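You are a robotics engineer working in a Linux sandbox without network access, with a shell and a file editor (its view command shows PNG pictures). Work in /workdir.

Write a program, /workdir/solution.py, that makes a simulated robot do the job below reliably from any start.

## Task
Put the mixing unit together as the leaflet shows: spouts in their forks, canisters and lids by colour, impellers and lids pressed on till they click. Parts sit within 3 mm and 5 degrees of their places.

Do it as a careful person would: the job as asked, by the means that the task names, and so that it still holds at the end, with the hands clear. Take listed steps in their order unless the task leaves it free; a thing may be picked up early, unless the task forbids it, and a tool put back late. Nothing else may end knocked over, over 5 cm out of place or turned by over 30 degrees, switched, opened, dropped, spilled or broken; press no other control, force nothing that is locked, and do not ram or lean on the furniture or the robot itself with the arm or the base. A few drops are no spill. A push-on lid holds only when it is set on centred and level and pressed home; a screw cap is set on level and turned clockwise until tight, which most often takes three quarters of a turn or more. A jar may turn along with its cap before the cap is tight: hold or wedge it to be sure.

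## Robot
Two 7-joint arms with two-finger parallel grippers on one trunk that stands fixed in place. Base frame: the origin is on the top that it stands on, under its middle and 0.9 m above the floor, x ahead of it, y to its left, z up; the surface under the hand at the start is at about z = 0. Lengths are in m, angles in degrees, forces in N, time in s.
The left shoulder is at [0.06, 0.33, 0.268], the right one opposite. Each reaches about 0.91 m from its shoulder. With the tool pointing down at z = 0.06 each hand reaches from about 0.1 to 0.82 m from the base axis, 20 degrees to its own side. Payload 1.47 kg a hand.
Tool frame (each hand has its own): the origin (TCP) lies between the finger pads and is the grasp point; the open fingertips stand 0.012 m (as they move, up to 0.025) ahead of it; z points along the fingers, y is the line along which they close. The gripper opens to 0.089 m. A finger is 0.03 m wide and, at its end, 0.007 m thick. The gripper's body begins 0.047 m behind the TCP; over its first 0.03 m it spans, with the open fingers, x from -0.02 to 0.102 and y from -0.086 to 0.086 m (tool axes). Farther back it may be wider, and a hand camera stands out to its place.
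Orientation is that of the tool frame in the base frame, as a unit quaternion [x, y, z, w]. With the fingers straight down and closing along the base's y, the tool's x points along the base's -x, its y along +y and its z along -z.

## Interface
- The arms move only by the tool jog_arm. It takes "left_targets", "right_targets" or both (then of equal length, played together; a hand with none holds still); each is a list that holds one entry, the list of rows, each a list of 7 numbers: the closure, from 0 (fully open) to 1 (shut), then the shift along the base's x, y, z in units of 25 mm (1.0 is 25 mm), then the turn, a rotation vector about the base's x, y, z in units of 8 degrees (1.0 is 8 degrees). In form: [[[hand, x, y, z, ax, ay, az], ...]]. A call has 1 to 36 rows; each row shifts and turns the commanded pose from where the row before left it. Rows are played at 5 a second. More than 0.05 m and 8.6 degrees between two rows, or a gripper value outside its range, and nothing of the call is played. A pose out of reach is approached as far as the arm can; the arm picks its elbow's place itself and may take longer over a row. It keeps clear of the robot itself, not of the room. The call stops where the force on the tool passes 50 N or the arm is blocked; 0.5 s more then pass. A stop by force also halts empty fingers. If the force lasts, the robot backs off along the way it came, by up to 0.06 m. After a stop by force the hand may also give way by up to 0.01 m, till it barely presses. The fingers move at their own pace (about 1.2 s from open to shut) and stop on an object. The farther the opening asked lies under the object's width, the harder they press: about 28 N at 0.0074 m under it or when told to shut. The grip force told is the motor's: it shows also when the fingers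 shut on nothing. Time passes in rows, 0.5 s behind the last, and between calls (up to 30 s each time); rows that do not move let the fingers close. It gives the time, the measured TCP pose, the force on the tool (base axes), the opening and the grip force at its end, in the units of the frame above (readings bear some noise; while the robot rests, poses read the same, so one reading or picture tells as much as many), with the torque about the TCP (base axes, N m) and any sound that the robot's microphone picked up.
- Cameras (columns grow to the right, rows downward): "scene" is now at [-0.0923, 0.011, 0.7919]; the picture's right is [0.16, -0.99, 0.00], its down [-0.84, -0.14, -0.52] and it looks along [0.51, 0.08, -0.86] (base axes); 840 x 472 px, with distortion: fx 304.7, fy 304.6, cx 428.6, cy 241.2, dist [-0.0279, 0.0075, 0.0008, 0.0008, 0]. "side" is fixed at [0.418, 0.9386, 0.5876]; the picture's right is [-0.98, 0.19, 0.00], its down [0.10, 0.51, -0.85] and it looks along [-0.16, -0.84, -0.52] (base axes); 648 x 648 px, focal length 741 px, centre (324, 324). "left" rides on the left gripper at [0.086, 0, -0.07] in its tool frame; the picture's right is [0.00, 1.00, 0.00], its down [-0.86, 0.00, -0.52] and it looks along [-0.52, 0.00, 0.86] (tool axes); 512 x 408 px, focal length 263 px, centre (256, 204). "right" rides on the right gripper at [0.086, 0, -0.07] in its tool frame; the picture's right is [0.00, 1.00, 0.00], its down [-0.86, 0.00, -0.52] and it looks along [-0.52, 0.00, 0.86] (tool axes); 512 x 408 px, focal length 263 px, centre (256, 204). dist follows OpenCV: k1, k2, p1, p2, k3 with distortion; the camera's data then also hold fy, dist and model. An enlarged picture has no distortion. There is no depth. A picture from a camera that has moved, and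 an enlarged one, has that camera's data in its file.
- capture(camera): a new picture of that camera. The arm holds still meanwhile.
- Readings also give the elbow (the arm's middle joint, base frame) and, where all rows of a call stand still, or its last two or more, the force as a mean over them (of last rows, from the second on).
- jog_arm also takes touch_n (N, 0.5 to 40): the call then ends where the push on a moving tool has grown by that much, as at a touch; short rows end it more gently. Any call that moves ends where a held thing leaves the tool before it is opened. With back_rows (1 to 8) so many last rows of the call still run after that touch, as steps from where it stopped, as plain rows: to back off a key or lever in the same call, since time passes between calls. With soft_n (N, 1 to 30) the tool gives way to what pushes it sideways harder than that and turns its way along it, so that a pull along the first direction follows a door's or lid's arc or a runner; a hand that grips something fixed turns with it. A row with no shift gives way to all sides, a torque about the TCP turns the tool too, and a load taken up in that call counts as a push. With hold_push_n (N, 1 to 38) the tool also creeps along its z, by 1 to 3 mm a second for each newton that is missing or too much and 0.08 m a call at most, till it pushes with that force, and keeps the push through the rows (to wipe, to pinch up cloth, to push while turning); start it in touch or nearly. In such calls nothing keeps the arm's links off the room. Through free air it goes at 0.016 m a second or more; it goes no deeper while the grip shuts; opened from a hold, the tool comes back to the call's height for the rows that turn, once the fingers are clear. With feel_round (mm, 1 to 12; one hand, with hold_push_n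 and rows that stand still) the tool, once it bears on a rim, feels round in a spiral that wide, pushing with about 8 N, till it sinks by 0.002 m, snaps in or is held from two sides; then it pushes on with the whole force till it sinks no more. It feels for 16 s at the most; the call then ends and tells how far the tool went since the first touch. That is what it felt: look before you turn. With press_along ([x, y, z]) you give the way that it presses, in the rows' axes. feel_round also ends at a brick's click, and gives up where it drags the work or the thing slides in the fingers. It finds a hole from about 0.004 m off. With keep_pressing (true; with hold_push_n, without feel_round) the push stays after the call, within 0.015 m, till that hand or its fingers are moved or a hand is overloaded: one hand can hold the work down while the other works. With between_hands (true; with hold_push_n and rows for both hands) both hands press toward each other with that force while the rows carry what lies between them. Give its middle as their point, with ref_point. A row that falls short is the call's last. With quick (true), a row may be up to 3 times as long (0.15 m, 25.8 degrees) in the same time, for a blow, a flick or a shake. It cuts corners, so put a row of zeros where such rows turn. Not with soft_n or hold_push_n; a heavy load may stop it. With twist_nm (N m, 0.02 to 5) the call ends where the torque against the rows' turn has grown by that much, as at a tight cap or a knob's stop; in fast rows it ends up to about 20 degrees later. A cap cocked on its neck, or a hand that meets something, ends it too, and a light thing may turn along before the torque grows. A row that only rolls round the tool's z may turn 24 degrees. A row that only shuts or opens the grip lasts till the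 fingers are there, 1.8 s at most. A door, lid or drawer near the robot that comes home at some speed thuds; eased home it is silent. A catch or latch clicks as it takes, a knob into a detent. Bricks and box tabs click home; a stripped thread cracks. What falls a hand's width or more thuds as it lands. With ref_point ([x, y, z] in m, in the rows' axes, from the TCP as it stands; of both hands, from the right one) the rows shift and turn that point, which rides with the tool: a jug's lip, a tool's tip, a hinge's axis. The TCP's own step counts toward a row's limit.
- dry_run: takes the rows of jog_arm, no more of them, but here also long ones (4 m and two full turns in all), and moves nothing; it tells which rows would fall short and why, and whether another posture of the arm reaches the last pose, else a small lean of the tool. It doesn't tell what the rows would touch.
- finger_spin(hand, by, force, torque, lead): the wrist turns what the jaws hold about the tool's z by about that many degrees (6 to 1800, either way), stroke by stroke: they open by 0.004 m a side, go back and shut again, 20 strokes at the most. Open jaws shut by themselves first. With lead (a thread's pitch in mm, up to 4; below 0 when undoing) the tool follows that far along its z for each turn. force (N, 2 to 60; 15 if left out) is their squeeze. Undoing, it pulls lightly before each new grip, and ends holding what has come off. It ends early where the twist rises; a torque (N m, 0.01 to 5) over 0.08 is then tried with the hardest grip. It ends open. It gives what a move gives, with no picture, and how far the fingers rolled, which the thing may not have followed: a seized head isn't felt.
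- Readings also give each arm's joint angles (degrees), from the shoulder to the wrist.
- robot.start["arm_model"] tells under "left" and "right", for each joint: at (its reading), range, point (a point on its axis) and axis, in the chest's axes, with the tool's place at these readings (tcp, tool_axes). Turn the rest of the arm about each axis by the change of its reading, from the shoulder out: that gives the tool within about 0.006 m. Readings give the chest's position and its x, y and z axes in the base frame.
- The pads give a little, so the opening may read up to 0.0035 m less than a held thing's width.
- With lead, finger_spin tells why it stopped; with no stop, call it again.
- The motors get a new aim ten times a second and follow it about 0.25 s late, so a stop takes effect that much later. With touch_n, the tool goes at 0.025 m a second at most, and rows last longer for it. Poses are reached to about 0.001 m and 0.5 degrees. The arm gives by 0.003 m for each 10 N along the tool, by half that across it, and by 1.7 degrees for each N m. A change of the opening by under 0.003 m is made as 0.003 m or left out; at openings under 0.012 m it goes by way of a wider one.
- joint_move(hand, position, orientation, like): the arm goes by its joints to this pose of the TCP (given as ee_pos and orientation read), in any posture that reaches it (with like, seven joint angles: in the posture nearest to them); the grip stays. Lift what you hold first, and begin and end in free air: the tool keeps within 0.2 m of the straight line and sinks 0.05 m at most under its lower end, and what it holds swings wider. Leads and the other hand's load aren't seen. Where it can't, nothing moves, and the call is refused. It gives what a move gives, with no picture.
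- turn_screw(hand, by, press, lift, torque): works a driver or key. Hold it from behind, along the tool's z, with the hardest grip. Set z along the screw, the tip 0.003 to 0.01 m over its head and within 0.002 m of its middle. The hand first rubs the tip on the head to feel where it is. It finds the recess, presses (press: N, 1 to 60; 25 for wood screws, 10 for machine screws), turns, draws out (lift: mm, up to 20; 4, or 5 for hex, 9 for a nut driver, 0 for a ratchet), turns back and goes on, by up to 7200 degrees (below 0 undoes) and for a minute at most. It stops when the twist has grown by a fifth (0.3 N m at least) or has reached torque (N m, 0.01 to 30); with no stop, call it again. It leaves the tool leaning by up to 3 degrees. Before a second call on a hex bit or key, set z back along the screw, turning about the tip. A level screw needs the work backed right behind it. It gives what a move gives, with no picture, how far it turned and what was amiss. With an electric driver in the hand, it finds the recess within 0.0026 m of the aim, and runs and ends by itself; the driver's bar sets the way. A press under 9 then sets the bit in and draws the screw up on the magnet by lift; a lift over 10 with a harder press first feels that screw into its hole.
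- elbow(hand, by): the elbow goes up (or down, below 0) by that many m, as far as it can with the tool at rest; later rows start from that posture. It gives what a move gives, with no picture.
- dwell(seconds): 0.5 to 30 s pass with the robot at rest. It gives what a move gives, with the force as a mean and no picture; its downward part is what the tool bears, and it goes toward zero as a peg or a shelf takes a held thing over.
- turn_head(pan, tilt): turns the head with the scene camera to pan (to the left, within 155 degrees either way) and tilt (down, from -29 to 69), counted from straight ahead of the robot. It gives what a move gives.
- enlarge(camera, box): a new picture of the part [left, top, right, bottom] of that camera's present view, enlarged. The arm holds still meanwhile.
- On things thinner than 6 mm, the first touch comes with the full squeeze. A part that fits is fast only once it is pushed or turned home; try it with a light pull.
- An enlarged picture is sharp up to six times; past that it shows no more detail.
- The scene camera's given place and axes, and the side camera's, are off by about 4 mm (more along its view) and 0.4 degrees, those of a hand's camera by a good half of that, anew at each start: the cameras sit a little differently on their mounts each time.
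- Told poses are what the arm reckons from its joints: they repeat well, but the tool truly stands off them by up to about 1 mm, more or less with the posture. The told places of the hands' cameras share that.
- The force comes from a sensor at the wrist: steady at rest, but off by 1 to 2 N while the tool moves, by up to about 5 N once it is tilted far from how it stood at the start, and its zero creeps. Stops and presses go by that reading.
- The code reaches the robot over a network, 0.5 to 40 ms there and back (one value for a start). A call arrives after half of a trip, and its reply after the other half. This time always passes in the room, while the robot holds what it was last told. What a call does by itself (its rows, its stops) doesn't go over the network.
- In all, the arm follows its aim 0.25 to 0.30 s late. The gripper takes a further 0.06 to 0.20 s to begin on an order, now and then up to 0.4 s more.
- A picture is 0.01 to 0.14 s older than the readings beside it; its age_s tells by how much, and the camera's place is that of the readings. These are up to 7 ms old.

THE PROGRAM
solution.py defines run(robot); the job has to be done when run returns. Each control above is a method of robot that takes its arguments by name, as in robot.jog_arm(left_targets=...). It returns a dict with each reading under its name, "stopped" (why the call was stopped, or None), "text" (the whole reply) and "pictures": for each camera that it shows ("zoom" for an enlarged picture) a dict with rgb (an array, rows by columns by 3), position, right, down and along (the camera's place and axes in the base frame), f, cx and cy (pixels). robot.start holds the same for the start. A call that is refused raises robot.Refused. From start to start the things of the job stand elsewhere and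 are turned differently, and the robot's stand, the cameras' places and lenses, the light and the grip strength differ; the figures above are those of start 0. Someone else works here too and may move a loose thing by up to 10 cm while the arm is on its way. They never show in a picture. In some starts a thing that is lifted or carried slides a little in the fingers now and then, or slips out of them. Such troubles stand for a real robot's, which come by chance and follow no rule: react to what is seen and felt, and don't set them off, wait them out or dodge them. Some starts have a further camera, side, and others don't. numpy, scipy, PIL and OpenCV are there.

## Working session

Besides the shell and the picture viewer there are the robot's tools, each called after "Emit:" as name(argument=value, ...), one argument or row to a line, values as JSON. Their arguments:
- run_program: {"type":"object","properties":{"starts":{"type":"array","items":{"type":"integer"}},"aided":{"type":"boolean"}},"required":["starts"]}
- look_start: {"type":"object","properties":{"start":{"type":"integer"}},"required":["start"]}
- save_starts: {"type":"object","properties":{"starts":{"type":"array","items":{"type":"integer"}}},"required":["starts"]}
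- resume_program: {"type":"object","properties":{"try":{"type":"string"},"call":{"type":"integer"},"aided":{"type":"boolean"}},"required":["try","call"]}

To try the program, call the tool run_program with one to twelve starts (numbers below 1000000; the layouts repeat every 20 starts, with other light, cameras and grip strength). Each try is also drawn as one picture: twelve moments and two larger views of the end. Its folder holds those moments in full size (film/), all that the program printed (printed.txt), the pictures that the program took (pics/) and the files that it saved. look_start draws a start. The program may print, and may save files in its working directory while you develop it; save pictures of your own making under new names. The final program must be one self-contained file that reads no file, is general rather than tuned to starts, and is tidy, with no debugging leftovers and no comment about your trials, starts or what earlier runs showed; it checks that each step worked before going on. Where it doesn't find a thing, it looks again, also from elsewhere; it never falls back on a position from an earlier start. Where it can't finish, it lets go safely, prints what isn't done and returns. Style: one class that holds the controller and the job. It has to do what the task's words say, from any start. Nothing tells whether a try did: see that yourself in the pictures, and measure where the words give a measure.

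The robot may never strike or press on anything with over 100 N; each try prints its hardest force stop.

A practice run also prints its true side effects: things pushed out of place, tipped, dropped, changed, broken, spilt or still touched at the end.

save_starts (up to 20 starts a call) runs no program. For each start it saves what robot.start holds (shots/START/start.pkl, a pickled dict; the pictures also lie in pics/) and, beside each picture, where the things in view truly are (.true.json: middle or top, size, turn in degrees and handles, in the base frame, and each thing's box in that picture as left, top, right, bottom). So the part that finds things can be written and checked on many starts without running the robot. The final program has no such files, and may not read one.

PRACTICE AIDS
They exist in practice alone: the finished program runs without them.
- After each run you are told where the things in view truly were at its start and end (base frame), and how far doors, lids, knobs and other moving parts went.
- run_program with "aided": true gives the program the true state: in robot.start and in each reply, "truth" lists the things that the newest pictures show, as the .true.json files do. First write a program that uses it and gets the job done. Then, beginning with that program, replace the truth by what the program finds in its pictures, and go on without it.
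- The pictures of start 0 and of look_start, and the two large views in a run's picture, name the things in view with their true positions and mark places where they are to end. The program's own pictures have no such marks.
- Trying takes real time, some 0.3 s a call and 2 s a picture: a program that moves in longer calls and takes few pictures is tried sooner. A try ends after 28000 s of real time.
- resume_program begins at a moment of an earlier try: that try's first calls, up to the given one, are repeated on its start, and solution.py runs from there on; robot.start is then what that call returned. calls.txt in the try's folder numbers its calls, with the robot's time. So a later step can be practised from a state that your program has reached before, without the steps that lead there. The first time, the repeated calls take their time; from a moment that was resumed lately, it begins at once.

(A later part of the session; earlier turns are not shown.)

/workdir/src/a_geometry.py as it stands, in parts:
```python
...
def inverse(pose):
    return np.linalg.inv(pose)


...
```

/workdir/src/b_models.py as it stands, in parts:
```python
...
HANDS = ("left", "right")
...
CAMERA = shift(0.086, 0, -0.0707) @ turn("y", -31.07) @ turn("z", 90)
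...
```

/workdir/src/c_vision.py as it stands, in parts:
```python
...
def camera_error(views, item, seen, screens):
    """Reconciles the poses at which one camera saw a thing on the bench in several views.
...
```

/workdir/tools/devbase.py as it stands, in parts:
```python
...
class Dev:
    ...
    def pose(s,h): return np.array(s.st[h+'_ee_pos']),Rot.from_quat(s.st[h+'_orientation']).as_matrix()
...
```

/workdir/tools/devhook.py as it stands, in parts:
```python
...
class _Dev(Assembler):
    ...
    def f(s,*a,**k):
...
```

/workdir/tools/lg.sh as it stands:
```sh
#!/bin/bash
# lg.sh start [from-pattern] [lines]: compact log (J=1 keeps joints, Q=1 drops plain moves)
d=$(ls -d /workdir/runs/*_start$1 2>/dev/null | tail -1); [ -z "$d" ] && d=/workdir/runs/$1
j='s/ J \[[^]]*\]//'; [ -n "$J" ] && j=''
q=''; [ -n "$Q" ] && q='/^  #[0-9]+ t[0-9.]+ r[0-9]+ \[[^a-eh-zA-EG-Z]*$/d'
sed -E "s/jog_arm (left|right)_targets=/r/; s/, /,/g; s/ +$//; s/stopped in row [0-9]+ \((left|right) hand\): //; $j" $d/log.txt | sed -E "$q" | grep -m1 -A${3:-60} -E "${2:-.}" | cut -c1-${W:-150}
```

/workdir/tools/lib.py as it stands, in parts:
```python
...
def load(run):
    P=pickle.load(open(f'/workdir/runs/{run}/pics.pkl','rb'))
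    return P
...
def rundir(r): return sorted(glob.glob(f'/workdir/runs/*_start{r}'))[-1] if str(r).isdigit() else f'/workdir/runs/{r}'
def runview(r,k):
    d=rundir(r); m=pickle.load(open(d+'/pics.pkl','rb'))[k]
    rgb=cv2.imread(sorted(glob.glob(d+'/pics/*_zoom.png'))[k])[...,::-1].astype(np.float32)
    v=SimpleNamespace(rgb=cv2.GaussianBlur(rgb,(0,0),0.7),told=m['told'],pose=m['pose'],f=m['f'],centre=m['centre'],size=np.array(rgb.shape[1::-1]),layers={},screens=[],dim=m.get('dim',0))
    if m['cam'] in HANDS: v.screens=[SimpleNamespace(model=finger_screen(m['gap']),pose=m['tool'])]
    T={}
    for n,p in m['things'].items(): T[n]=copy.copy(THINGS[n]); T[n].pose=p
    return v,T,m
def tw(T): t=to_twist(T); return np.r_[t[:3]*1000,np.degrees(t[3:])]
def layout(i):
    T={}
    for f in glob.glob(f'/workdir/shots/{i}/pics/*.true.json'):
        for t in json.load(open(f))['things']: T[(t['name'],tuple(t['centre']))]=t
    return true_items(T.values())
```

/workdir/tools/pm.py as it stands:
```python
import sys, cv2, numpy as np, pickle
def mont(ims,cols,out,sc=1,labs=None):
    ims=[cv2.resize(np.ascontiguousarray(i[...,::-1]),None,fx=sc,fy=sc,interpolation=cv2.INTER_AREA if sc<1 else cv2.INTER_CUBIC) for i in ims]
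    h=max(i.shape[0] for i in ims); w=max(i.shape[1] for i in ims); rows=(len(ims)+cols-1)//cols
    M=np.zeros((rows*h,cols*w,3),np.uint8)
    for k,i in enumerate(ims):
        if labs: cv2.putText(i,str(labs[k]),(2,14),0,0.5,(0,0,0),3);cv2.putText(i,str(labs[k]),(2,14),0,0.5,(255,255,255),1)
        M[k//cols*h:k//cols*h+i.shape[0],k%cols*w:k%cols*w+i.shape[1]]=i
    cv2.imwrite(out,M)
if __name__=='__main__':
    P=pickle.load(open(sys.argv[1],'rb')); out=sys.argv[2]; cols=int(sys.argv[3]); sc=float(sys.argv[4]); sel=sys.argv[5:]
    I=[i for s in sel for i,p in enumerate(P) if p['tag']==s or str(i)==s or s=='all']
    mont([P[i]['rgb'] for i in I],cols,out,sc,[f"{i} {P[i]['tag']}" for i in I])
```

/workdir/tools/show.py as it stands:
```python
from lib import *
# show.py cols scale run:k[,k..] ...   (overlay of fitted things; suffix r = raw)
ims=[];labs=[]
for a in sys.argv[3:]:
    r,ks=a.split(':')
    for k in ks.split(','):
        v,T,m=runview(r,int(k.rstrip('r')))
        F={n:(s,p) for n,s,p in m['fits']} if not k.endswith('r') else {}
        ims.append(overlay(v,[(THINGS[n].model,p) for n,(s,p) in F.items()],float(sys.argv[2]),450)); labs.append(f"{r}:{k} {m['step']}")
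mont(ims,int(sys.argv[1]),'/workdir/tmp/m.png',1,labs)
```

View /workdir/tmp/m.png

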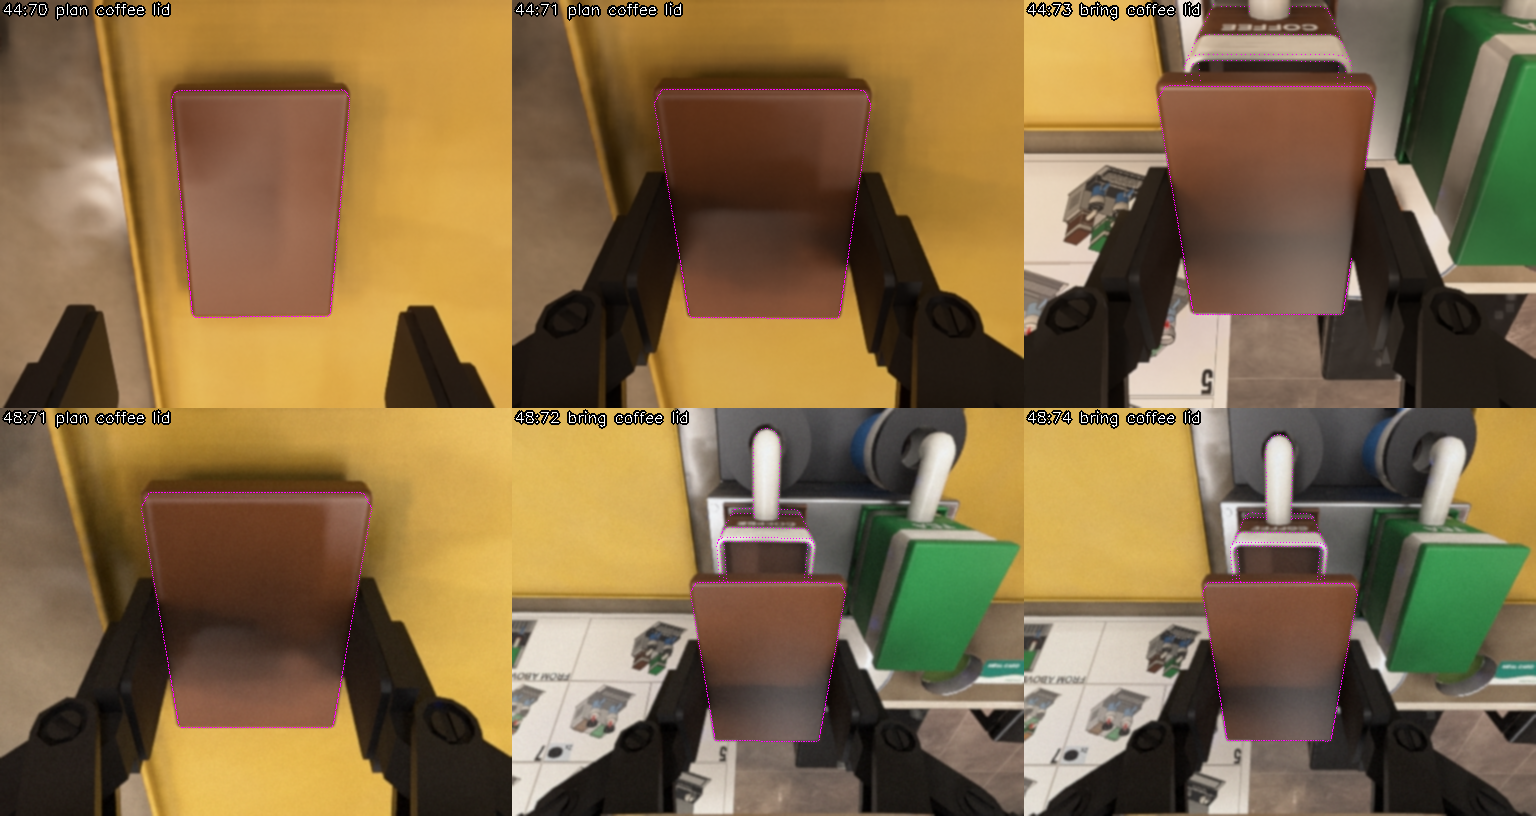

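```bash
cd /workdir/tools; python - <<'E'
from lib import *
for r in (44,48):
    P=pickle.load(open(rundir(r)+'/pics.pkl','rb'))
    D=np.array([tw(inverse(m['tool']@CAMERA)@m['told']) for m in P if m['cam'] in HANDS]); print(D.mean(0),D.std(0),np.abs(D-np.median(D,0)).max(0))
    for k,m in enumerate(P[:75]):
        if m['held']:
            p=[f for f in m['fits'] if f[0]==m['held']][0]
            if r==44 or k>65: print(k,m['cam'][0],m['step'][:22],f'{p[1]:.2f}',tw(inverse(m['tool'])@p[2])[:3],(inverse(m['tool'])@p[2])[:2,2]*57.3,m['gap'],tw(inverse(m['tool']@CAMERA)@m['told'])[:3])
E
```

```text
[-0.04  0.35  0.13 -0.05  0.05 -0.05] [0.56 0.61 0.45 0.08 0.08 0.06] [1.07 1.2  1.02 0.17 0.24 0.18]
11 l plan pan 0.45 [20.94  1.12 35.78] [-33.32  -0.01] 0.048 [ 0.75  0.28 -0.11]
12 l bring pan 0.48 [20.14 -0.14 36.45] [-33.56   0.16] 0.048 [-0.9   0.66  0.88]
13 l bring pan 0.53 [19.98 -0.59 36.36] [-33.47  -0.1 ] 0.048 [-1.05  0.7   1.14]
16 r plan tea impeller 0.59 [ 0.43  0.39 33.62] [-0.35  0.26] 0.0141 [ 0.8   0.04 -0.26]
17 r bring tea impeller 0.57 [ 1.29 -0.38 33.64] [-1.57  0.21] 0.0141 [-0.1  -0.33 -0.12]
18 r bring tea impeller 0.59 [ 0.9  -0.42 33.13] [1.15 0.39] 0.0141 [-0.16 -0.32 -0.25]
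21 l plan coffee impeller 0.76 [-1.12 -0.2  32.94] [-1.09  0.09] 0.0141 [-0.35 -0.46 -0.26]
22 l bring coffee impeller 0.62 [-2.17  1.72 32.25] [-1.07  0.06] 0.0141 [0.59 1.22 0.54]
23 l bring coffee impeller 0.62 [-2.07  1.58 32.73] [-0.04  0.06] 0.0141 [0.83 0.78 0.86]
26 l plan tea chamber 0.56 [-0.7   0.81 43.15] [-0.52  0.31] 0.0467 [0.38 1.2  0.72]
27 l bring tea chamber 0.61 [ 0.33  1.33 42.72] [-1.04  0.31] 0.0467 [0.83 1.12 0.36]
28 l bring tea chamber 0.55 [-0.11  0.95 42.93] [-0.7   0.14] 0.0467 [0.36 1.14 0.8 ]
31 r plan coffee chamber 0.80 [ 0.44 -1.13 42.08] [-0.69  0.17] 0.0467 [-0.69  0.46  0.37]
32 r bring coffee chamber 0.65 [ 1.82 -0.89 41.49] [-0.83  0.16] 0.0467 [-0.52 -0.25 -0.35]
33 r bring coffee chamber 0.58 [ 1.86 -0.85 41.55] [-0.73  0.1 ] 0.0467 [-0.48 -0.37 -0.34]
36 r plan tea funnel 0.79 [-0.1  -0.25 40.99] [-0.13 -0.18] 0.056 [0.08 1.06 0.21]
37 r bring tea funnel 0.91 [ 1.38 -0.28 41.18] [-0.28 -0.34] 0.056 [-0.18 -0.04 -0.41]
38 r bring tea funnel 0.89 [ 1.31 -0.59 41.21] [-0.26 -0.28] 0.056 [-0.41 -0.   -0.27]
41 r plan coffee funnel 0.78 [ 0.77 -0.38 40.34] [-0.46 -0.04] 0.0552 [0.06 0.81 0.29]
42 r bring coffee funnel 0.86 [ 2.15 -0.68 40.57] [-0.59 -0.14] 0.0552 [-0.37 -0.31 -0.21]
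43 r bring coffee funnel 0.87 [ 2.01 -0.5  40.19] [-0.61 -0.19] 0.0552 [-0.41  0.01 -0.36]
46 r plan tea cover 0.61 [-0.63 -0.45 29.68] [-0.2  -0.06] 0.056 [-0.18  1.31  0.36]
47 r bring tea cover 0.74 [ 0.65 -0.49 29.67] [-0.11 -0.08] 0.056 [-0.31  0.21 -0.39]
48 r bring tea cover 0.71 [ 1.08 -0.71 29.59] [-0.37 -0.08] 0.056 [-0.35  0.22 -0.35]
51 r plan coffee cover 0.61 [ 0.27 -0.14 28.56] [-0.15  0.02] 0.056 [0.47 0.87 0.29]
52 r bring coffee cover 0.65 [ 1.12 -0.57 28.89] [-0.01 -0.12] 0.056 [-0.54  0.23 -0.3 ]
53 r bring coffee cover 0.70 [ 1.78 -0.34 28.9 ] [-0.26 -0.12] 0.056 [-0.11 -0.2  -0.1 ]
56 l plan tea canister 0.57 [-16.01   0.06  62.63] [0.52 0.17] 0.052 [-0.07 -0.67 -0.07]
57 l bring tea canister 0.64 [-17.37   1.21  62.98] [0.27 0.12] 0.052 [0.77 0.7  0.67]
58 l bring tea canister 0.64 [-17.27   1.29  62.51] [0.19 0.06] 0.052 [0.59 1.13 0.49]
61 l plan coffee canister 0.68 [ 0.22 -0.28 62.47] [0.06 0.09] 0.052 [-0.64 -0.59 -0.27]
62 l bring coffee canister 0.76 [-0.04 -0.14 62.71] [-0.02  0.11] 0.052 [-0.34 -0.43  0.06]
63 l bring coffee canister 0.76 [ 0.29 -0.24 62.69] [-0.12  0.12] 0.052 [-0.5  -0.35 -0.03]
66 r plan tea lid 0.88 [-0.11 -0.29 29.51] [0.06 0.13] 0.0541 [0.27 0.58 0.31]
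67 r bring tea lid 0.75 [ 0.74 -0.62 29.68] [0.03 0.06] 0.0541 [-0.19 -0.21 -0.19]
68 r bring tea lid 0.76 [ 1.04 -0.71 29.34] [-0.09 -0.11] 0.0541 [-0.46 -0.09 -0.32]
71 l plan coffee lid 0.62 [-1.89 -0.68 28.39] [-0.09  0.07] 0.0541 [-0.97 -0.54 -0.28]
72 l bring coffee lid 0.73 [-3.7   1.22 28.87] [-0.33  0.08] 0.0541 [0.76 0.86 0.65]
73 l bring coffee lid 0.55 [-3.65  1.22 28.97] [-0.64 -0.  ] 0.0541 [0.72 0.97 0.57]
74 l bring coffee lid 0.70 [-3.68  1.25 28.77] [-0.39 -0.01] 0.0541 [0.63 0.97 0.52]
[-0.23  0.34  0.22 -0.09  0.02 -0.  ] [0.54 0.3  0.27 0.11 0.07 0.07] [1.33 0.77 0.72 0.24 0.17 0.16]
66 r plan tea lid 0.83 [-0.86  0.16 29.93] [ 0.27 -0.05] 0.054 [0.56 0.69 0.27]
67 r bring tea lid 0.72 [-0.75 -0.84 29.63] [ 0.52 -0.29] 0.054 [-0.49  0.11 -0.09]
68 r bring tea lid 0.73 [-0.73 -0.87 29.66] [ 0.28 -0.34] 0.054 [-0.52  0.3   0.24]
71 l plan coffee lid 0.62 [ 0.02 -0.63 25.74] [-1.43 -0.07] 0.054 [-0.74 -0.03  0.17]
72 l bring coffee lid 0.55 [-1.18  0.88 25.57] [-1.08 -0.15] 0.054 [0.66 0.15 0.2 ]
73 l bring coffee lid 0.44 [-1.58  0.96 25.76] [-1.18 -0.12] 0.054 [0.91 0.41 0.36]
74 l bring coffee lid 0.56 [-1.45  0.87 25.61] [-1.32 -0.12] 0.054 [0.6  0.47 0.43]
```

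```bash
cd /workdir/tools; export OMP_NUM_THREADS=1; cat > t10.py <<'E'
from lib import *
for r in sys.argv[1:]:
    P=pickle.load(open(rundir(r)+'/pics.pkl','rb')); tr=[t for t in layout(int(r)%20) if t.kind=='chassis'][0].pose
    for h in HANDS:
        ks=[k for k,m in enumerate(P) if m['step'].startswith('calibrate') and m['cam']==h]
        for mode in ('told','rigid','mixed'):
            V=[];S=[]
            for k in ks:
                v,T,m=runview(r,k); old=v.pose
                if mode!='told':
                    v.pose=m['tool']@CAMERA
                    if mode=='mixed': v.pose[:3,:3]=m['told'][:3,:3]; v.pose[:3,3]=m['tool'][:3,3]+m['told'][:3,:3]@CAMERA[:3,:3].T@CAMERA[:3,3]
                V.append(v); S.append(m['fits'][-1][2])
            s,c,p=camera_error(V,T['chassis'],S,[T['robot']])
            print(r,h,mode,f'{s:.3f}',tw(c),tw(inverse(tr)@p)[[0,1,5]])
E
python t10.py 44 48 > ../tmp/a.txt & python t10.py 47 50 > ../tmp/b.txt; wait; cat ../tmp/[ab].txt; python -c "
import pickle;s=pickle.load(open('/workdir/shots/4/start.pkl','rb'));print({k:v for k,v in s['pictures']['left'].items() if k!='rgb'},s['left_orientation'],s['left_ee_pos'])"
```

```text
44 left told 0.470 [ 2.68  1.91 -1.86  0.33 -0.16 -0.18] [-0.12 -1.34  0.15]
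44 left rigid 0.490 [ 2.67  2.02 -1.71  0.26 -0.16 -0.18] [ 0.5  -0.5   0.09]
44 left mixed 0.478 [ 2.73  2.4  -1.62  0.36 -0.17 -0.18] [ 0.65 -0.79  0.14]
44 right told 0.514 [-0.97  2.07  1.82  0.14  0.17  0.1 ] [ 0.73 -0.46  0.21]
44 right rigid 0.529 [-1.    2.81  1.82  0.16  0.2   0.11] [ 0.2  -0.49  0.2 ]
44 right mixed 0.524 [-0.97  2.69  1.85  0.15  0.18  0.11] [ 0.33 -0.62  0.23]
48 left told 0.483 [0.26 2.81 0.03 0.15 0.13 0.04] [-0.94 -0.99 -0.02]
48 left rigid 0.488 [0.03 3.13 0.12 0.11 0.2  0.06] [-0.29 -0.08  0.03]
48 left mixed 0.490 [-0.08  3.02  0.14  0.12  0.19  0.06] [-0.62 -0.41  0.02]
48 right told 0.521 [ 1.27 -0.83 -0.94  0.19  0.12  0.04] [-0.39 -0.12 -0.14]
48 right rigid 0.505 [ 1.12 -0.33 -0.67  0.18  0.14  0.06] [ 0.11 -0.33 -0.12]
48 right mixed 0.478 [ 1.29 -0.55 -0.77  0.18  0.11  0.03] [-0.42 -0.41 -0.13]
47 left told 0.429 [ 1.63  1.23 -4.13  0.37  0.22  0.06] [-0.37 -0.03  0.09]
47 left rigid 0.406 [ 1.13  1.45 -3.9   0.29  0.26  0.11] [0.14 0.18 0.16]
47 left mixed 0.412 [ 1.36  1.67 -3.95  0.39  0.23  0.08] [0.27 0.07 0.08]
47 right told 0.620 [ 1.23  0.3  -0.97  0.31  0.1   0.03] [ 1.17 -0.32  0.02]
47 right rigid 0.628 [ 1.16  1.04 -0.83  0.35  0.1   0.05] [ 0.23 -0.14  0.09]
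47 right mixed 0.644 [ 1.17  0.87 -0.89  0.36  0.11  0.04] [ 0.37 -0.32 -0.01]
50 left told 0.618 [ 2.31 -0.99 -0.3  -0.05  0.1   0.01] [ 1.03 -0.87  0.27]
50 left rigid 0.589 [ 2.18 -0.74 -0.08 -0.11  0.1   0.  ] [ 0.17 -0.13  0.34]
50 left mixed 0.601 [ 2.27 -0.58 -0.1  -0.05  0.09 -0.  ] [ 0.21 -0.2   0.28]
50 right told 0.647 [-0.56 -0.29 -0.12  0.03  0.23  0.15] [ 0.33 -0.43  0.06]
50 right rigid 0.594 [-0.33 -0.05  0.06 -0.05  0.18  0.12] [ 0.96 -0.67  0.06]
50 right mixed 0.622 [-0.37  0.09 -0.1   0.01  0.19  0.12] [ 0.9  -0.84  0.05]
{'position': array([0.256 , 0.1887, 0.4459]), 'right': array([-0.0015,  1.    ,  0.0013]), 'down': array([8.56e-01, 7.00e-04, 5.17e-01]), 'along': array([ 0.517 ,  0.0019, -0.856 ]), 'f': 263.1, 'cx': 256.0, 'cy': 204.0, 'age_s': 0.05} [-0.001, 1.0, 0.001, 0.0] [0.3425, 0.1892, 0.3755]
```

```bash
cd /workdir; g(){ W=${W:-130} Q=1 tools/lg.sh "$@" | grep -v "^ take\|^ plan\|^ insert\|^ let_go"; echo; }; g 50 "MOUNT TEA COVER" 24; g 47 "MOUNT COFFEE IMP" 26; W=260 J=1 g 41 "MOUNT COFFEE CHAMBER" 34; g 40 "MOUNT PAN" 24; grep "disc pan" runs/021_start{43,58}/log.txt | head -8
```

```text
MOUNT TEA COVER left
    pick left (399.5,-114.3,33.3 h-0.0 t0.0) polar [  0.56 -52.62  52.62]
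  #199 pic 46 left f654
    reg tea cover 0.77 d [-1.4 0.8 0.9 0.1 -0.1 -0.0]
  #200 t329.0 r14 touch_n=5 [397.8,-113.1,33.9] F [0.0,-0.6,-0.2] g 0.0672
  #202 pic 47 left f469
    reg tea cover 0.58 d [-0.6 1.1 0.7 -0.0 -0.1 -0.0]
 bring tea cover left
  #206 pic 48 left f269
    reg tea cover 0.70 d [1.2 -1.0 6.3 0.1 0.5 -0.0]
    reg tea funnel 0.66 d [-0.8 0.8 0.0 0.0 -0.0 -0.0]
  #208 pic 49 left f414
    reg tea cover 0.69 d [0.5 -0.5 0.3 0.0 -0.4 -0.0]
    reg tea funnel 0.77 d [0.0 -0.1 0.1 0.0 -0.0 0.0]
  #209 t341.0 r3 touch_n=4 [253.9,210.1,138.0] F [0.0,-0.1,-0.3] g 0.054
 !! it does not go onto its seat
 recover tea cover left
MOUNT TEA COVER left
 bring tea cover left
  #217 pic 50 left f269
    reg tea cover 0.72 d [-0.3 0.3 -0.1 0.0 0.3 -0.0]
    reg tea funnel 0.51 d [0.2 0.2 0.0 0.0 -0.0 -0.0]

MOUNT COFFEE IMPELLER right
    pick left (149.3,-254.4,40.0 h40.0 t12.0) polar [  0.57 -76.86 116.86]
  #100 pic 22 left f663
    reg coffee impeller 0.79 d [1.5 -0.8 0.7 -0.1 0.1 0.0]
  #101 t186.6 r15 touch_n=5 [151.4,-255.3,41.8] F [0.2,0.3,-0.2] g 0.0255
  #103 pic 23 left f518
    reg coffee impeller 0.48 d [-0.8 -1.6 0.1 -4.6 4.8 0.0]
 bring coffee impeller left
  #107 pic 24 left f269
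    reg coffee impeller 0.49 d [0.9 0.4 -1.5 -2.0 2.3 0.0]
    reg chassis 0.58 d [-2.4 -1.0 0.0 -0.0 -0.0 0.1]
  #109 pic 25 left f413
    reg coffee impeller 0.44 d [0.3 0.4 2.3 -4.2 4.9 0.0]
    reg chassis 0.55 d [0.0 0.3 0.5 0.0 -0.1 0.0]
  #111 pic 26 left f404
    reg coffee impeller 0.46 d [0.3 0.3 1.2 -1.5 2.1 -0.0]
    reg chassis 0.54 d [0.3 0.0 0.2 0.0 -0.1 0.0]
  #112 t201.1 r5 touch_n=4 [266.5,59.8,95.6] F [-0.3,0.4,0.5] g 0.0136 TOUCH
 !! it does not go onto its seat
 recover coffee impeller left
MOUNT COFFEE IMPELLER left
 bring coffee impeller left
  #118 pic 27 left f269
    reg coffee impeller 0.52 d [0.1 0.5 -0.8 -1.1 1.4 -0.0]

MOUNT COFFEE CHAMBER left
  #137 t219.0 r1 [301.1,109.2,128.8] F [-0.3,0.2,-0.2] g 0.0588 J [41,-19,2,154,0,45,-137]
    pick left (212.0,-192.6,46.6 h-166.4 t0.0) polar [  0.54 -73.78 -92.65]
  #139 t222.4 r13 [212.0,-192.4,116.3] F [-0.4,0.3,-0.5] g 0.0588 J [57,22,19,108,-9,51,-87]
  #140 pic 30 left f449
    reg coffee chamber 0.32 d [2.4 1.5 0.7 0.1 0.5 -1.1]
  #141 t226.3 r15 touch_n=5 [209.7,-194.4,47.8] F [-0.2,0.4,-0.2] g 0.0588 J [58,30,17,110,-13,42,-84]
  #142 t228.2 r1 [209.5,-194.4,47.8] F [-0.2,0.5,0.0] g 0.0456 J [58,30,17,110,-13,42,-84]
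  #143 pic 31 left f315
    reg coffee chamber 0.36 d [0.4 0.1 0.2 0.0 -0.7 1.0]
  #144 t230.2 r2 [208.4,-193.4,98.9] F [-0.2,0.2,-0.4] g 0.0456 J [58,24,18,109,-10,48,-86]
 bring coffee chamber left
  #146 t233.1 r8 [300.7,10.3,183.7] F [0.0,0.3,-0.5] g 0.0456 J [41,-11,12,136,2,54,-130]
  #147 pic 32 left f269
    reg coffee chamber 0.42 d [0.6 0.1 0.6 -0.1 -0.3 -0.3]
    reg chassis 0.71 d [-0.9 -0.1 0.1 -0.0 -0.0 0.0]
  #148 t234.5 r2 [303.0,7.3,114.6] F [-7.1,6.7,25.9] g 0.0452 J [40,-3,13,141,0,41,-128]
 !! the arm fell short
 recover coffee chamber left
  #149 t235.4 r2 [301.4,10.4,162.4] F [0.0,0.4,-0.3] g 0.0452 J [40,-9,13,138,2,50,-129]
MOUNT COFFEE CHAMBER left
 bring coffee chamber left
  #151 t236.6 r3 [301.5,13.6,171.1] F [-0.1,0.4,-0.2] g 0.0452 J [40,-10,12,137,2,52,-130]
 !! the arm fell short
 recover coffee chamber left
  #152 t237.5 r2 [300.4,13.7,231.0] F [-0.3,0.6,-0.3] g 0.0452 J [40,-14,12,131,3,63,-130]
MOUNT COFFEE CHAMBER left
 bring coffee chamber left
  #154 t238.8 r4 [301.6,9.4,182.7] F [0.0,0.3,-0.2] g 0.0452 J [40,-10,12,136,2,54,-130]
  #155 pic 33 left f269
    reg coffee chamber 0.05 d [0.8 0.0 3.2 -0.2 1.3 -0.3]
 !! it has turned in the fingers
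 recover coffee chamber left

MOUNT PAN right
  #37 dry {'right hand would fall short': 'row 7,8,9,10 (row 7: the arm would meet the other arm; short by 0.004 m and 0.0 degrees
  #38 dry {'right hand would fall short': 'row 14,15,16,17 (row 14: the arm would meet the other arm; short by 0.024 m and 8.0 deg
    pick left (192.0,426.0,44.9 h-90.1 t24.0) polar [   0.24   56.06 -146.17]
  #43 pic 10 left f390
    reg pan 0.84 d [1.0 0.3 2.0 0.1 -0.1 -0.0]
  #44 t94.6 r15 touch_n=5 [192.8,426.6,46.8] F [-0.1,-0.3,-0.2] g 0.06
  #46 pic 11 left f288
    reg pan 0.74 d [-0.9 -0.0 0.0 -0.2 0.0 0.8]
 set_down pan left
  #50 pic 12 left f269
    reg pan 0.80 d [1.0 -1.1 -0.7 -0.1 -0.2 -0.0]
    reg chassis 0.55 d [-0.6 1.2 0.0 0.0 -0.0 -0.2]
  #51 t106.1 r16 touch_n=3 [234.9,63.5,167.4] F [0.8,-0.2,-0.7] g 0.048 TOUCH
    pick left (168.7,51.8,162.0 h10.6 t0.2) polar [  0.3  -68.75  79.31]
  #57 pic 13 left f368
    reg pan 0.78 d [1.3 -0.4 1.5 -0.1 -0.1 -0.3]
  #58 t119.3 r14 touch_n=5 [168.6,50.8,163.6] F [-0.3,0.4,0.1] g 0.06
  #60 pic 14 left f274
    reg pan 0.76 d [0.2 -0.1 -0.1 -0.1 -0.1 0.0]
```

```bash
cd /workdir; tools/lg.sh 40 "#60 pic" 7; tools/lg.sh 50 "#201" 18 | grep -v "reg\|pic"; cd tools; python show.py 4 0.75 50:47,48,49 47:22,23,25 41:30,31,32,33 40:14,15 43:9,10 58:9,10
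```

```text
  #60 pic 14 left f274
    reg pan 0.76 d [0.2 -0.1 -0.1 -0.1 -0.1 0.0]
  #61 t122.2 r2 [168.2,51.0,215.5] F [-0.3,0.4,-0.8] g 0.048
 bring pan left
  #63 t123.6 r14 [212.6,65.9,204.6] F [-0.6,0.4,-0.5] g 0.0227 the held thing left the tool
 !! it slipped out of the fingers
 recover pan left
  #64 t124.5 r2 [212.8,66.0,263.9] F [-0.2,0.3,-0.5] g 0.0
  #201 t330.7 r1 [397.4,-113.2,34.0] F [0.2,-0.7,0.2] g 0.054
  #203 t332.0 r2 [397.0,-112.9,86.3] F [-0.2,-0.7,-0.3] g 0.054
 bring tea cover left
  #205 t337.9 r26 [251.1,211.0,186.8] F [0.0,-0.3,-0.2] g 0.054
  #207 t339.3 r2 [252.8,209.4,150.6] F [-0.2,-0.4,-0.2] g 0.054
 insert tea cover left
  #209 t341.0 r3 touch_n=4 [253.9,210.1,138.0] F [0.0,-0.1,-0.3] g 0.054
  #210 t341.8 r1 [254.1,210.2,134.8] F [0.0,-0.5,-0.1] g 0.054
  #211 t342.6 r1 [254.5,209.8,134.0] F [-1.7,0.9,6.0] g 0.054
  #212 t343.4 r1 [254.4,209.6,134.0] F [-0.8,1.9,6.9] g 0.054
  #213 t344.2 r1 [254.4,209.7,134.1] F [-0.1,-0.1,0.8] g 0.054
```

View /workdir/tmp/m.png

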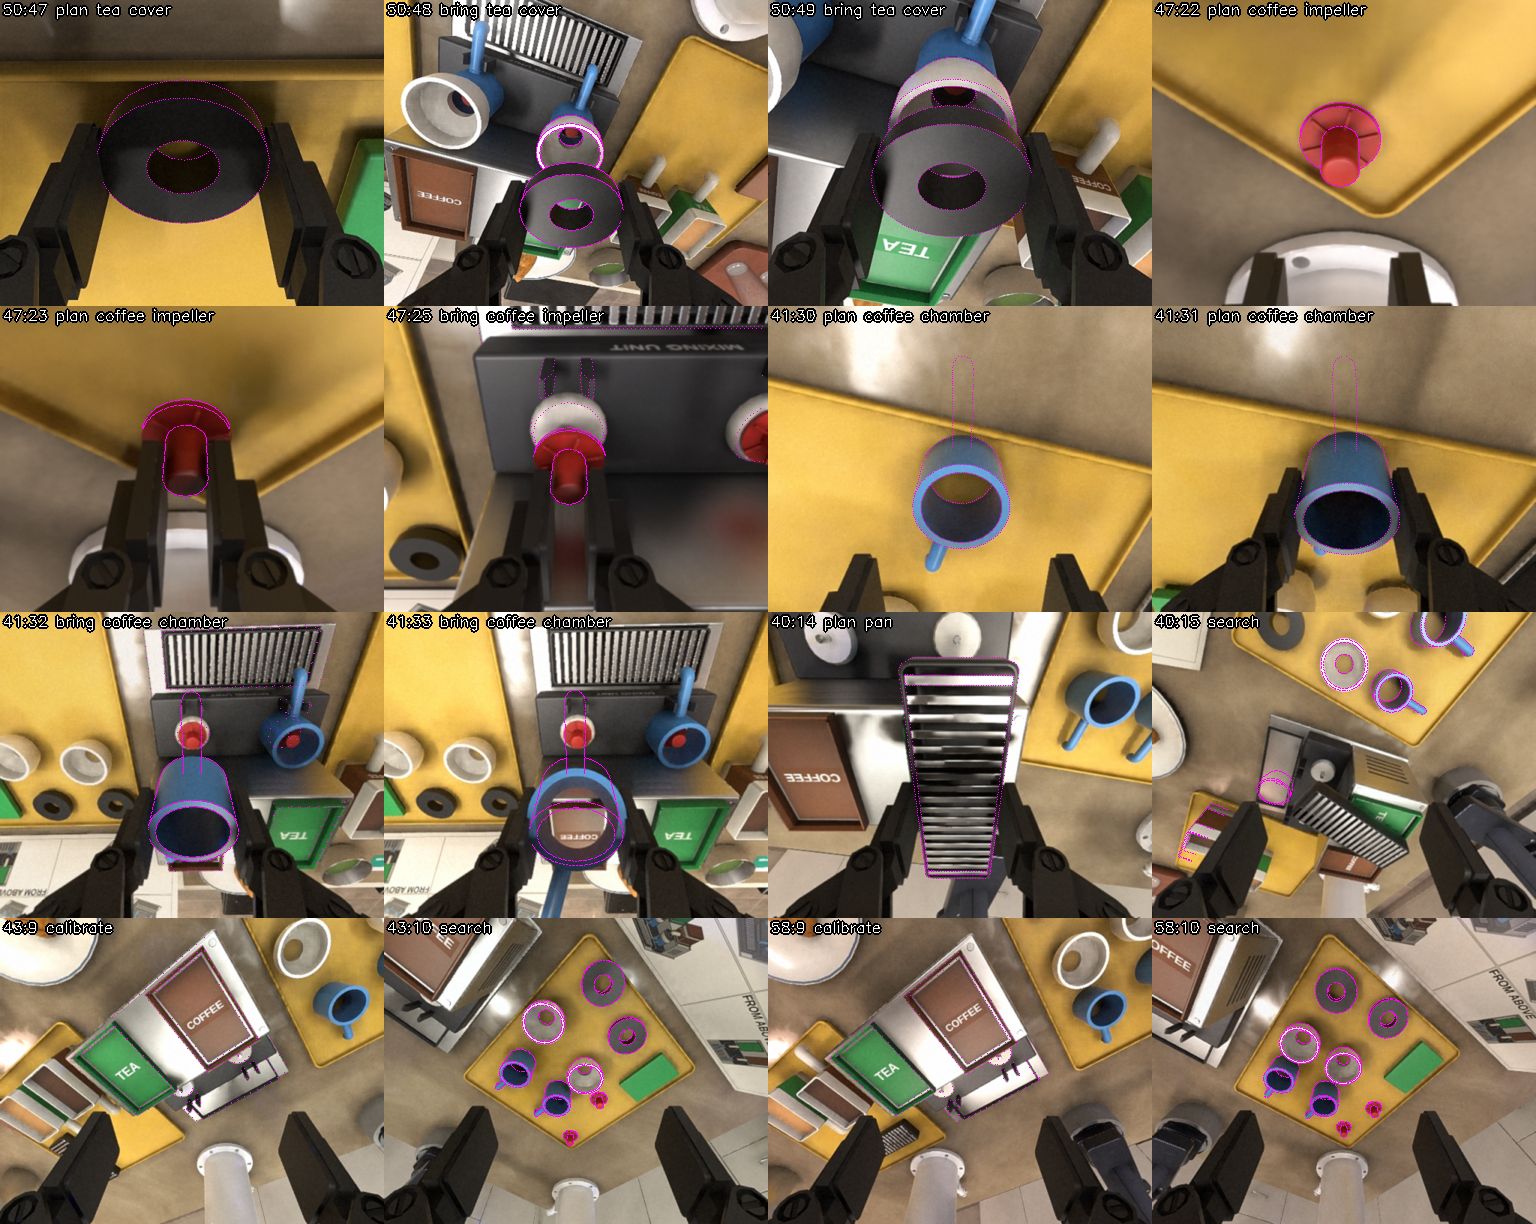

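```bash
cd /workdir; cat > tools/held.py <<'E'
from lib import *
for r in sys.argv[1:]:
    P=pickle.load(open(rundir(r)+'/pics.pkl','rb'))
    for k,m in enumerate(P):
        if m['held']:
            p=[f for f in m['fits'] if f[0]==m['held']]
            if not p: continue
            p=p[-1]; H=inverse(m['tool'])@p[2]
            print(k,m['cam'][0],m['step'][:20],f'{p[1]:.2f}',(H[:3,3]*1000).round(1),round(np.degrees(np.arctan2(H[0,2],-H[2,2])),1),m['gap'])
E
cd tools; python held.py 46; python show.py 4 0.75 46:11,12,13,14,18,19,20,21 46:33,34,35,36 50:47r,49r 43:11 58:11
```

```text
11 r plan pan 0.75 [-3.4 -0.7 47.1] 35.7 0.048
12 r bring pan 0.76 [-3.5  0.  48.4] 37.8 0.048
13 r bring pan 0.86 [-3.6  0.1 48.5] 37.4 0.048
14 r bring pan 0.77 [-4.7 -0.7 47.5] 37.0 0.048
15 r bring pan 0.75 [-4.8 -0.5 47.5] 36.8 0.048
18 r plan tea impeller 0.37 [10.6 -0.1 30.9] -1.0 0.014
19 r bring tea impeller 0.51 [10.7 -1.  29.9] 4.1 0.014
20 r bring tea impeller 0.46 [10.3 -1.2 28.7] 8.5 0.014
21 r set_down tea impelle 0.54 [ 9.3 -1.3 27.6] 13.1 0.014
28 r plan tea impeller 0.57 [-0.2 -0.4 34.4] -0.6 0.014
29 r bring tea impeller 0.56 [ 0.5 -1.1 34.5] -1.2 0.014
30 r bring tea impeller 0.46 [-0.2 -1.1 34.4] 0.3 0.014
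33 r plan coffee impeller 0.28 [ 2.6  0.1 30. ] 1.5 0.014
39 r plan coffee impeller 0.34 [-1.  -0.2 34.9] -1.7 0.014
40 r bring coffee impelle 0.56 [-1.  -1.1 31.5] -0.9 0.0136
41 r bring coffee impelle 0.55 [-0.4 -1.1 31. ] -0.5 0.0136
44 l plan tea chamber 0.74 [ 0.1  1.2 42.9] -0.7 0.0467
45 l bring tea chamber 0.24 [ 1.3  0.8 41.4] 0.1 0.0472
46 l bring tea chamber 0.28 [ 0.7  0.8 41.7] 2.0 0.0472
47 l bring tea chamber 0.29 [ 0.6  1.1 41.8] 2.1 0.0472
48 l bring tea chamber 0.28 [ 0.6  0.8 42. ] 2.3 0.0472
49 l set_down tea chamber 0.10 [ 0.9  0.9 42.9] -2.4 0.0467
```

View /workdir/tmp/m.png

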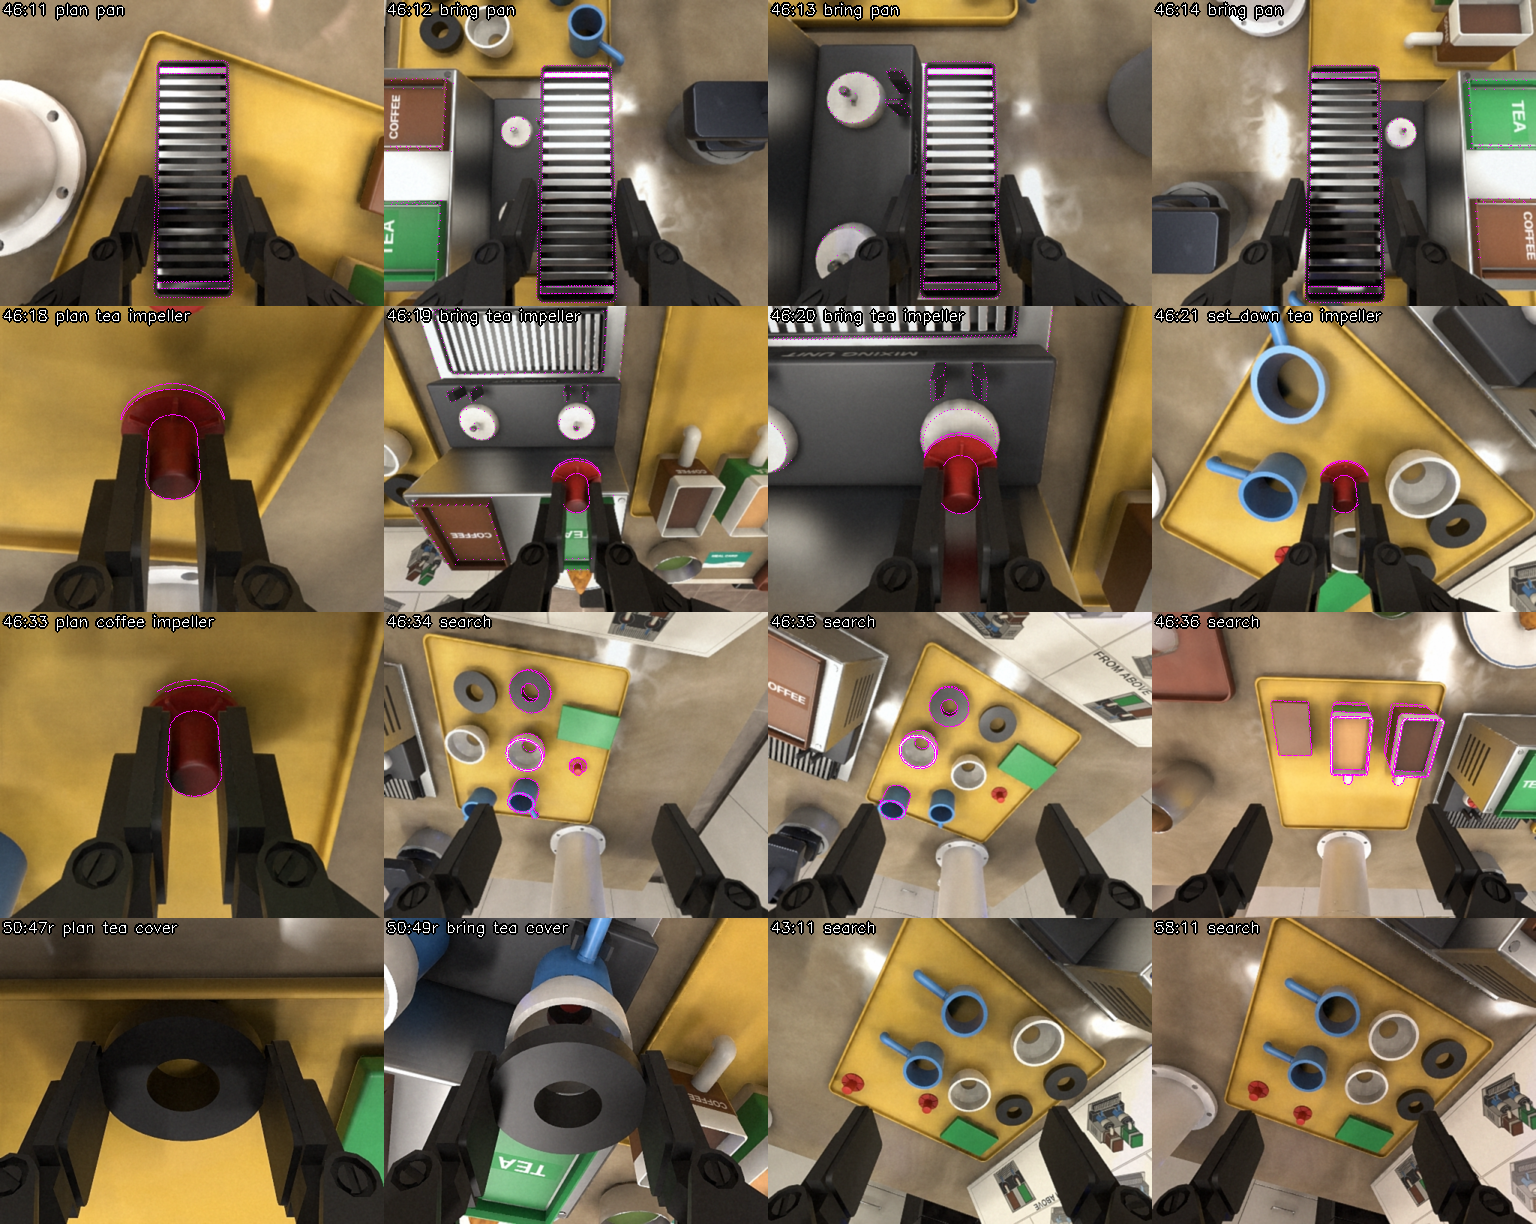

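```bash
cd /workdir; for s in 40 41 43 44 46 47 48 50 51 53 58 59; do echo $s $(sed -n '/calibrate/,/stocktake/p' runs/021_start$s/log.txt | grep -E "corr|reg|disc" | sed -E 's/ +reg chassis ([0-9.]+).*/\1/; s/ +disc chassis ([0-9.]+).*/D\1/; s/ +corr//; s/chassis//'); done; cd tools; python show.py 4 0.45 43:0,1,2,3 58:0,1,2,3 46:0,4,5,6
```

```text
40 0.65 0.69 0.50 [0.9 1.1 0.4 0.3 -0.1 -0.0] (220.6,113.4,0.5 h10.2 t0.1) 0.52 0.45 0.43 [-0.7 0.4 -2.4 0.3 0.0 -0.0] (222.1,112.7,-0.3 h10.4 t0.0)
41 0.75 0.46 0.49 [0.1 0.6 -1.2 0.2 -0.1 -0.0] (320.4,59.5,-1.0 h-180.0 t0.1) 0.73 0.55 0.43 [0.4 2.8 -0.5 0.2 -0.1 -0.0] (319.9,60.7,-2.5 h179.9 t0.0)
43 0.61 0.61 0.49 [-1.0 1.5 0.7 0.1 0.4 0.2] (321.0,209.6,0.3 h179.8 t0.1) 0.65 0.60 0.53 [-0.4 3.4 2.5 0.3 -0.1 -0.0] (320.1,210.6,1.7 h-179.9 t0.0)
44 0.62 0.40 0.50 [2.7 1.9 -1.9 0.3 -0.2 -0.2] (270.1,111.3,-1.2 h-179.9 t0.1) 0.64 0.63 0.58 [-1.0 2.1 1.8 0.1 0.2 0.1] (269.3,110.5,0.2 h-179.8 t0.2)
46 0.46 0.36 0.44 [0.8 -1.5 -5.9 0.3 -0.1 -0.1] (270.1,60.7,-1.0 h-179.8 t0.1) 0.77 0.63 0.55 [-0.6 -0.7 -0.7 0.1 0.1 0.1] (269.9,59.0,-0.9 h-180.0 t0.1)
47 0.61 0.41 0.36 [1.6 1.2 -4.1 0.4 0.2 0.1] (270.4,110.0,-0.9 h-179.9 t0.2) 0.78 0.61 0.60 [1.2 0.3 -1.0 0.3 0.1 0.0] (268.8,110.3,-1.2 h-180.0 t0.2)
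48 0.62 0.43 0.50 [0.3 2.8 0.0 0.1 0.1 0.0] (320.9,161.0,-1.4 h180.0 t0.1) 0.70 0.61 0.50 [1.3 -0.8 -0.9 0.2 0.1 0.0] (320.4,160.1,-1.3 h179.9 t0.1)
50 0.78 0.65 0.56 [2.3 -1.0 -0.3 -0.1 0.1 0.0] (269.0,160.9,-0.1 h-179.7 t0.1) 0.74 0.70 0.63 [-0.6 -0.3 -0.1 0.0 0.2 0.1] (269.7,160.4,0.3 h-179.9 t0.2)
51 0.68 0.54 0.46 [1.2 0.8 0.5 -0.1 -0.1 -0.1] (320.4,61.1,-0.2 h-180.0 t0.0) 0.67 0.52 0.50 [1.9 0.8 0.8 0.1 0.0 -0.0] (320.7,59.5,0.0 h180.0 t0.1)
53 0.74 0.52 0.49 [0.4 -1.2 -0.9 0.1 -0.3 -0.2] (269.5,60.0,-0.4 h-180.0 t0.1) 0.71 0.67 0.50 [1.7 -1.9 -2.4 0.1 -0.0 -0.0] (269.7,60.5,-1.6 h179.9 t0.1)
58 0.78 0.54 0.51 [0.3 0.4 -0.7 0.4 -0.3 -0.1] (268.7,110.9,-0.4 h179.7 t0.2) 0.74 0.64 0.53 [3.3 -1.5 -2.1 0.3 0.1 -0.0] (269.8,109.9,-0.8 h179.9 t0.2)
59 0.71 0.55 0.44 [0.1 1.4 0.6 0.3 -0.2 -0.2] (268.3,60.9,0.2 h180.0 t0.2) 0.73 0.67 0.66 [-0.9 0.9 -0.5 0.1 0.0 0.0] (270.2,60.5,-0.9 h-179.9 t0.2)
```

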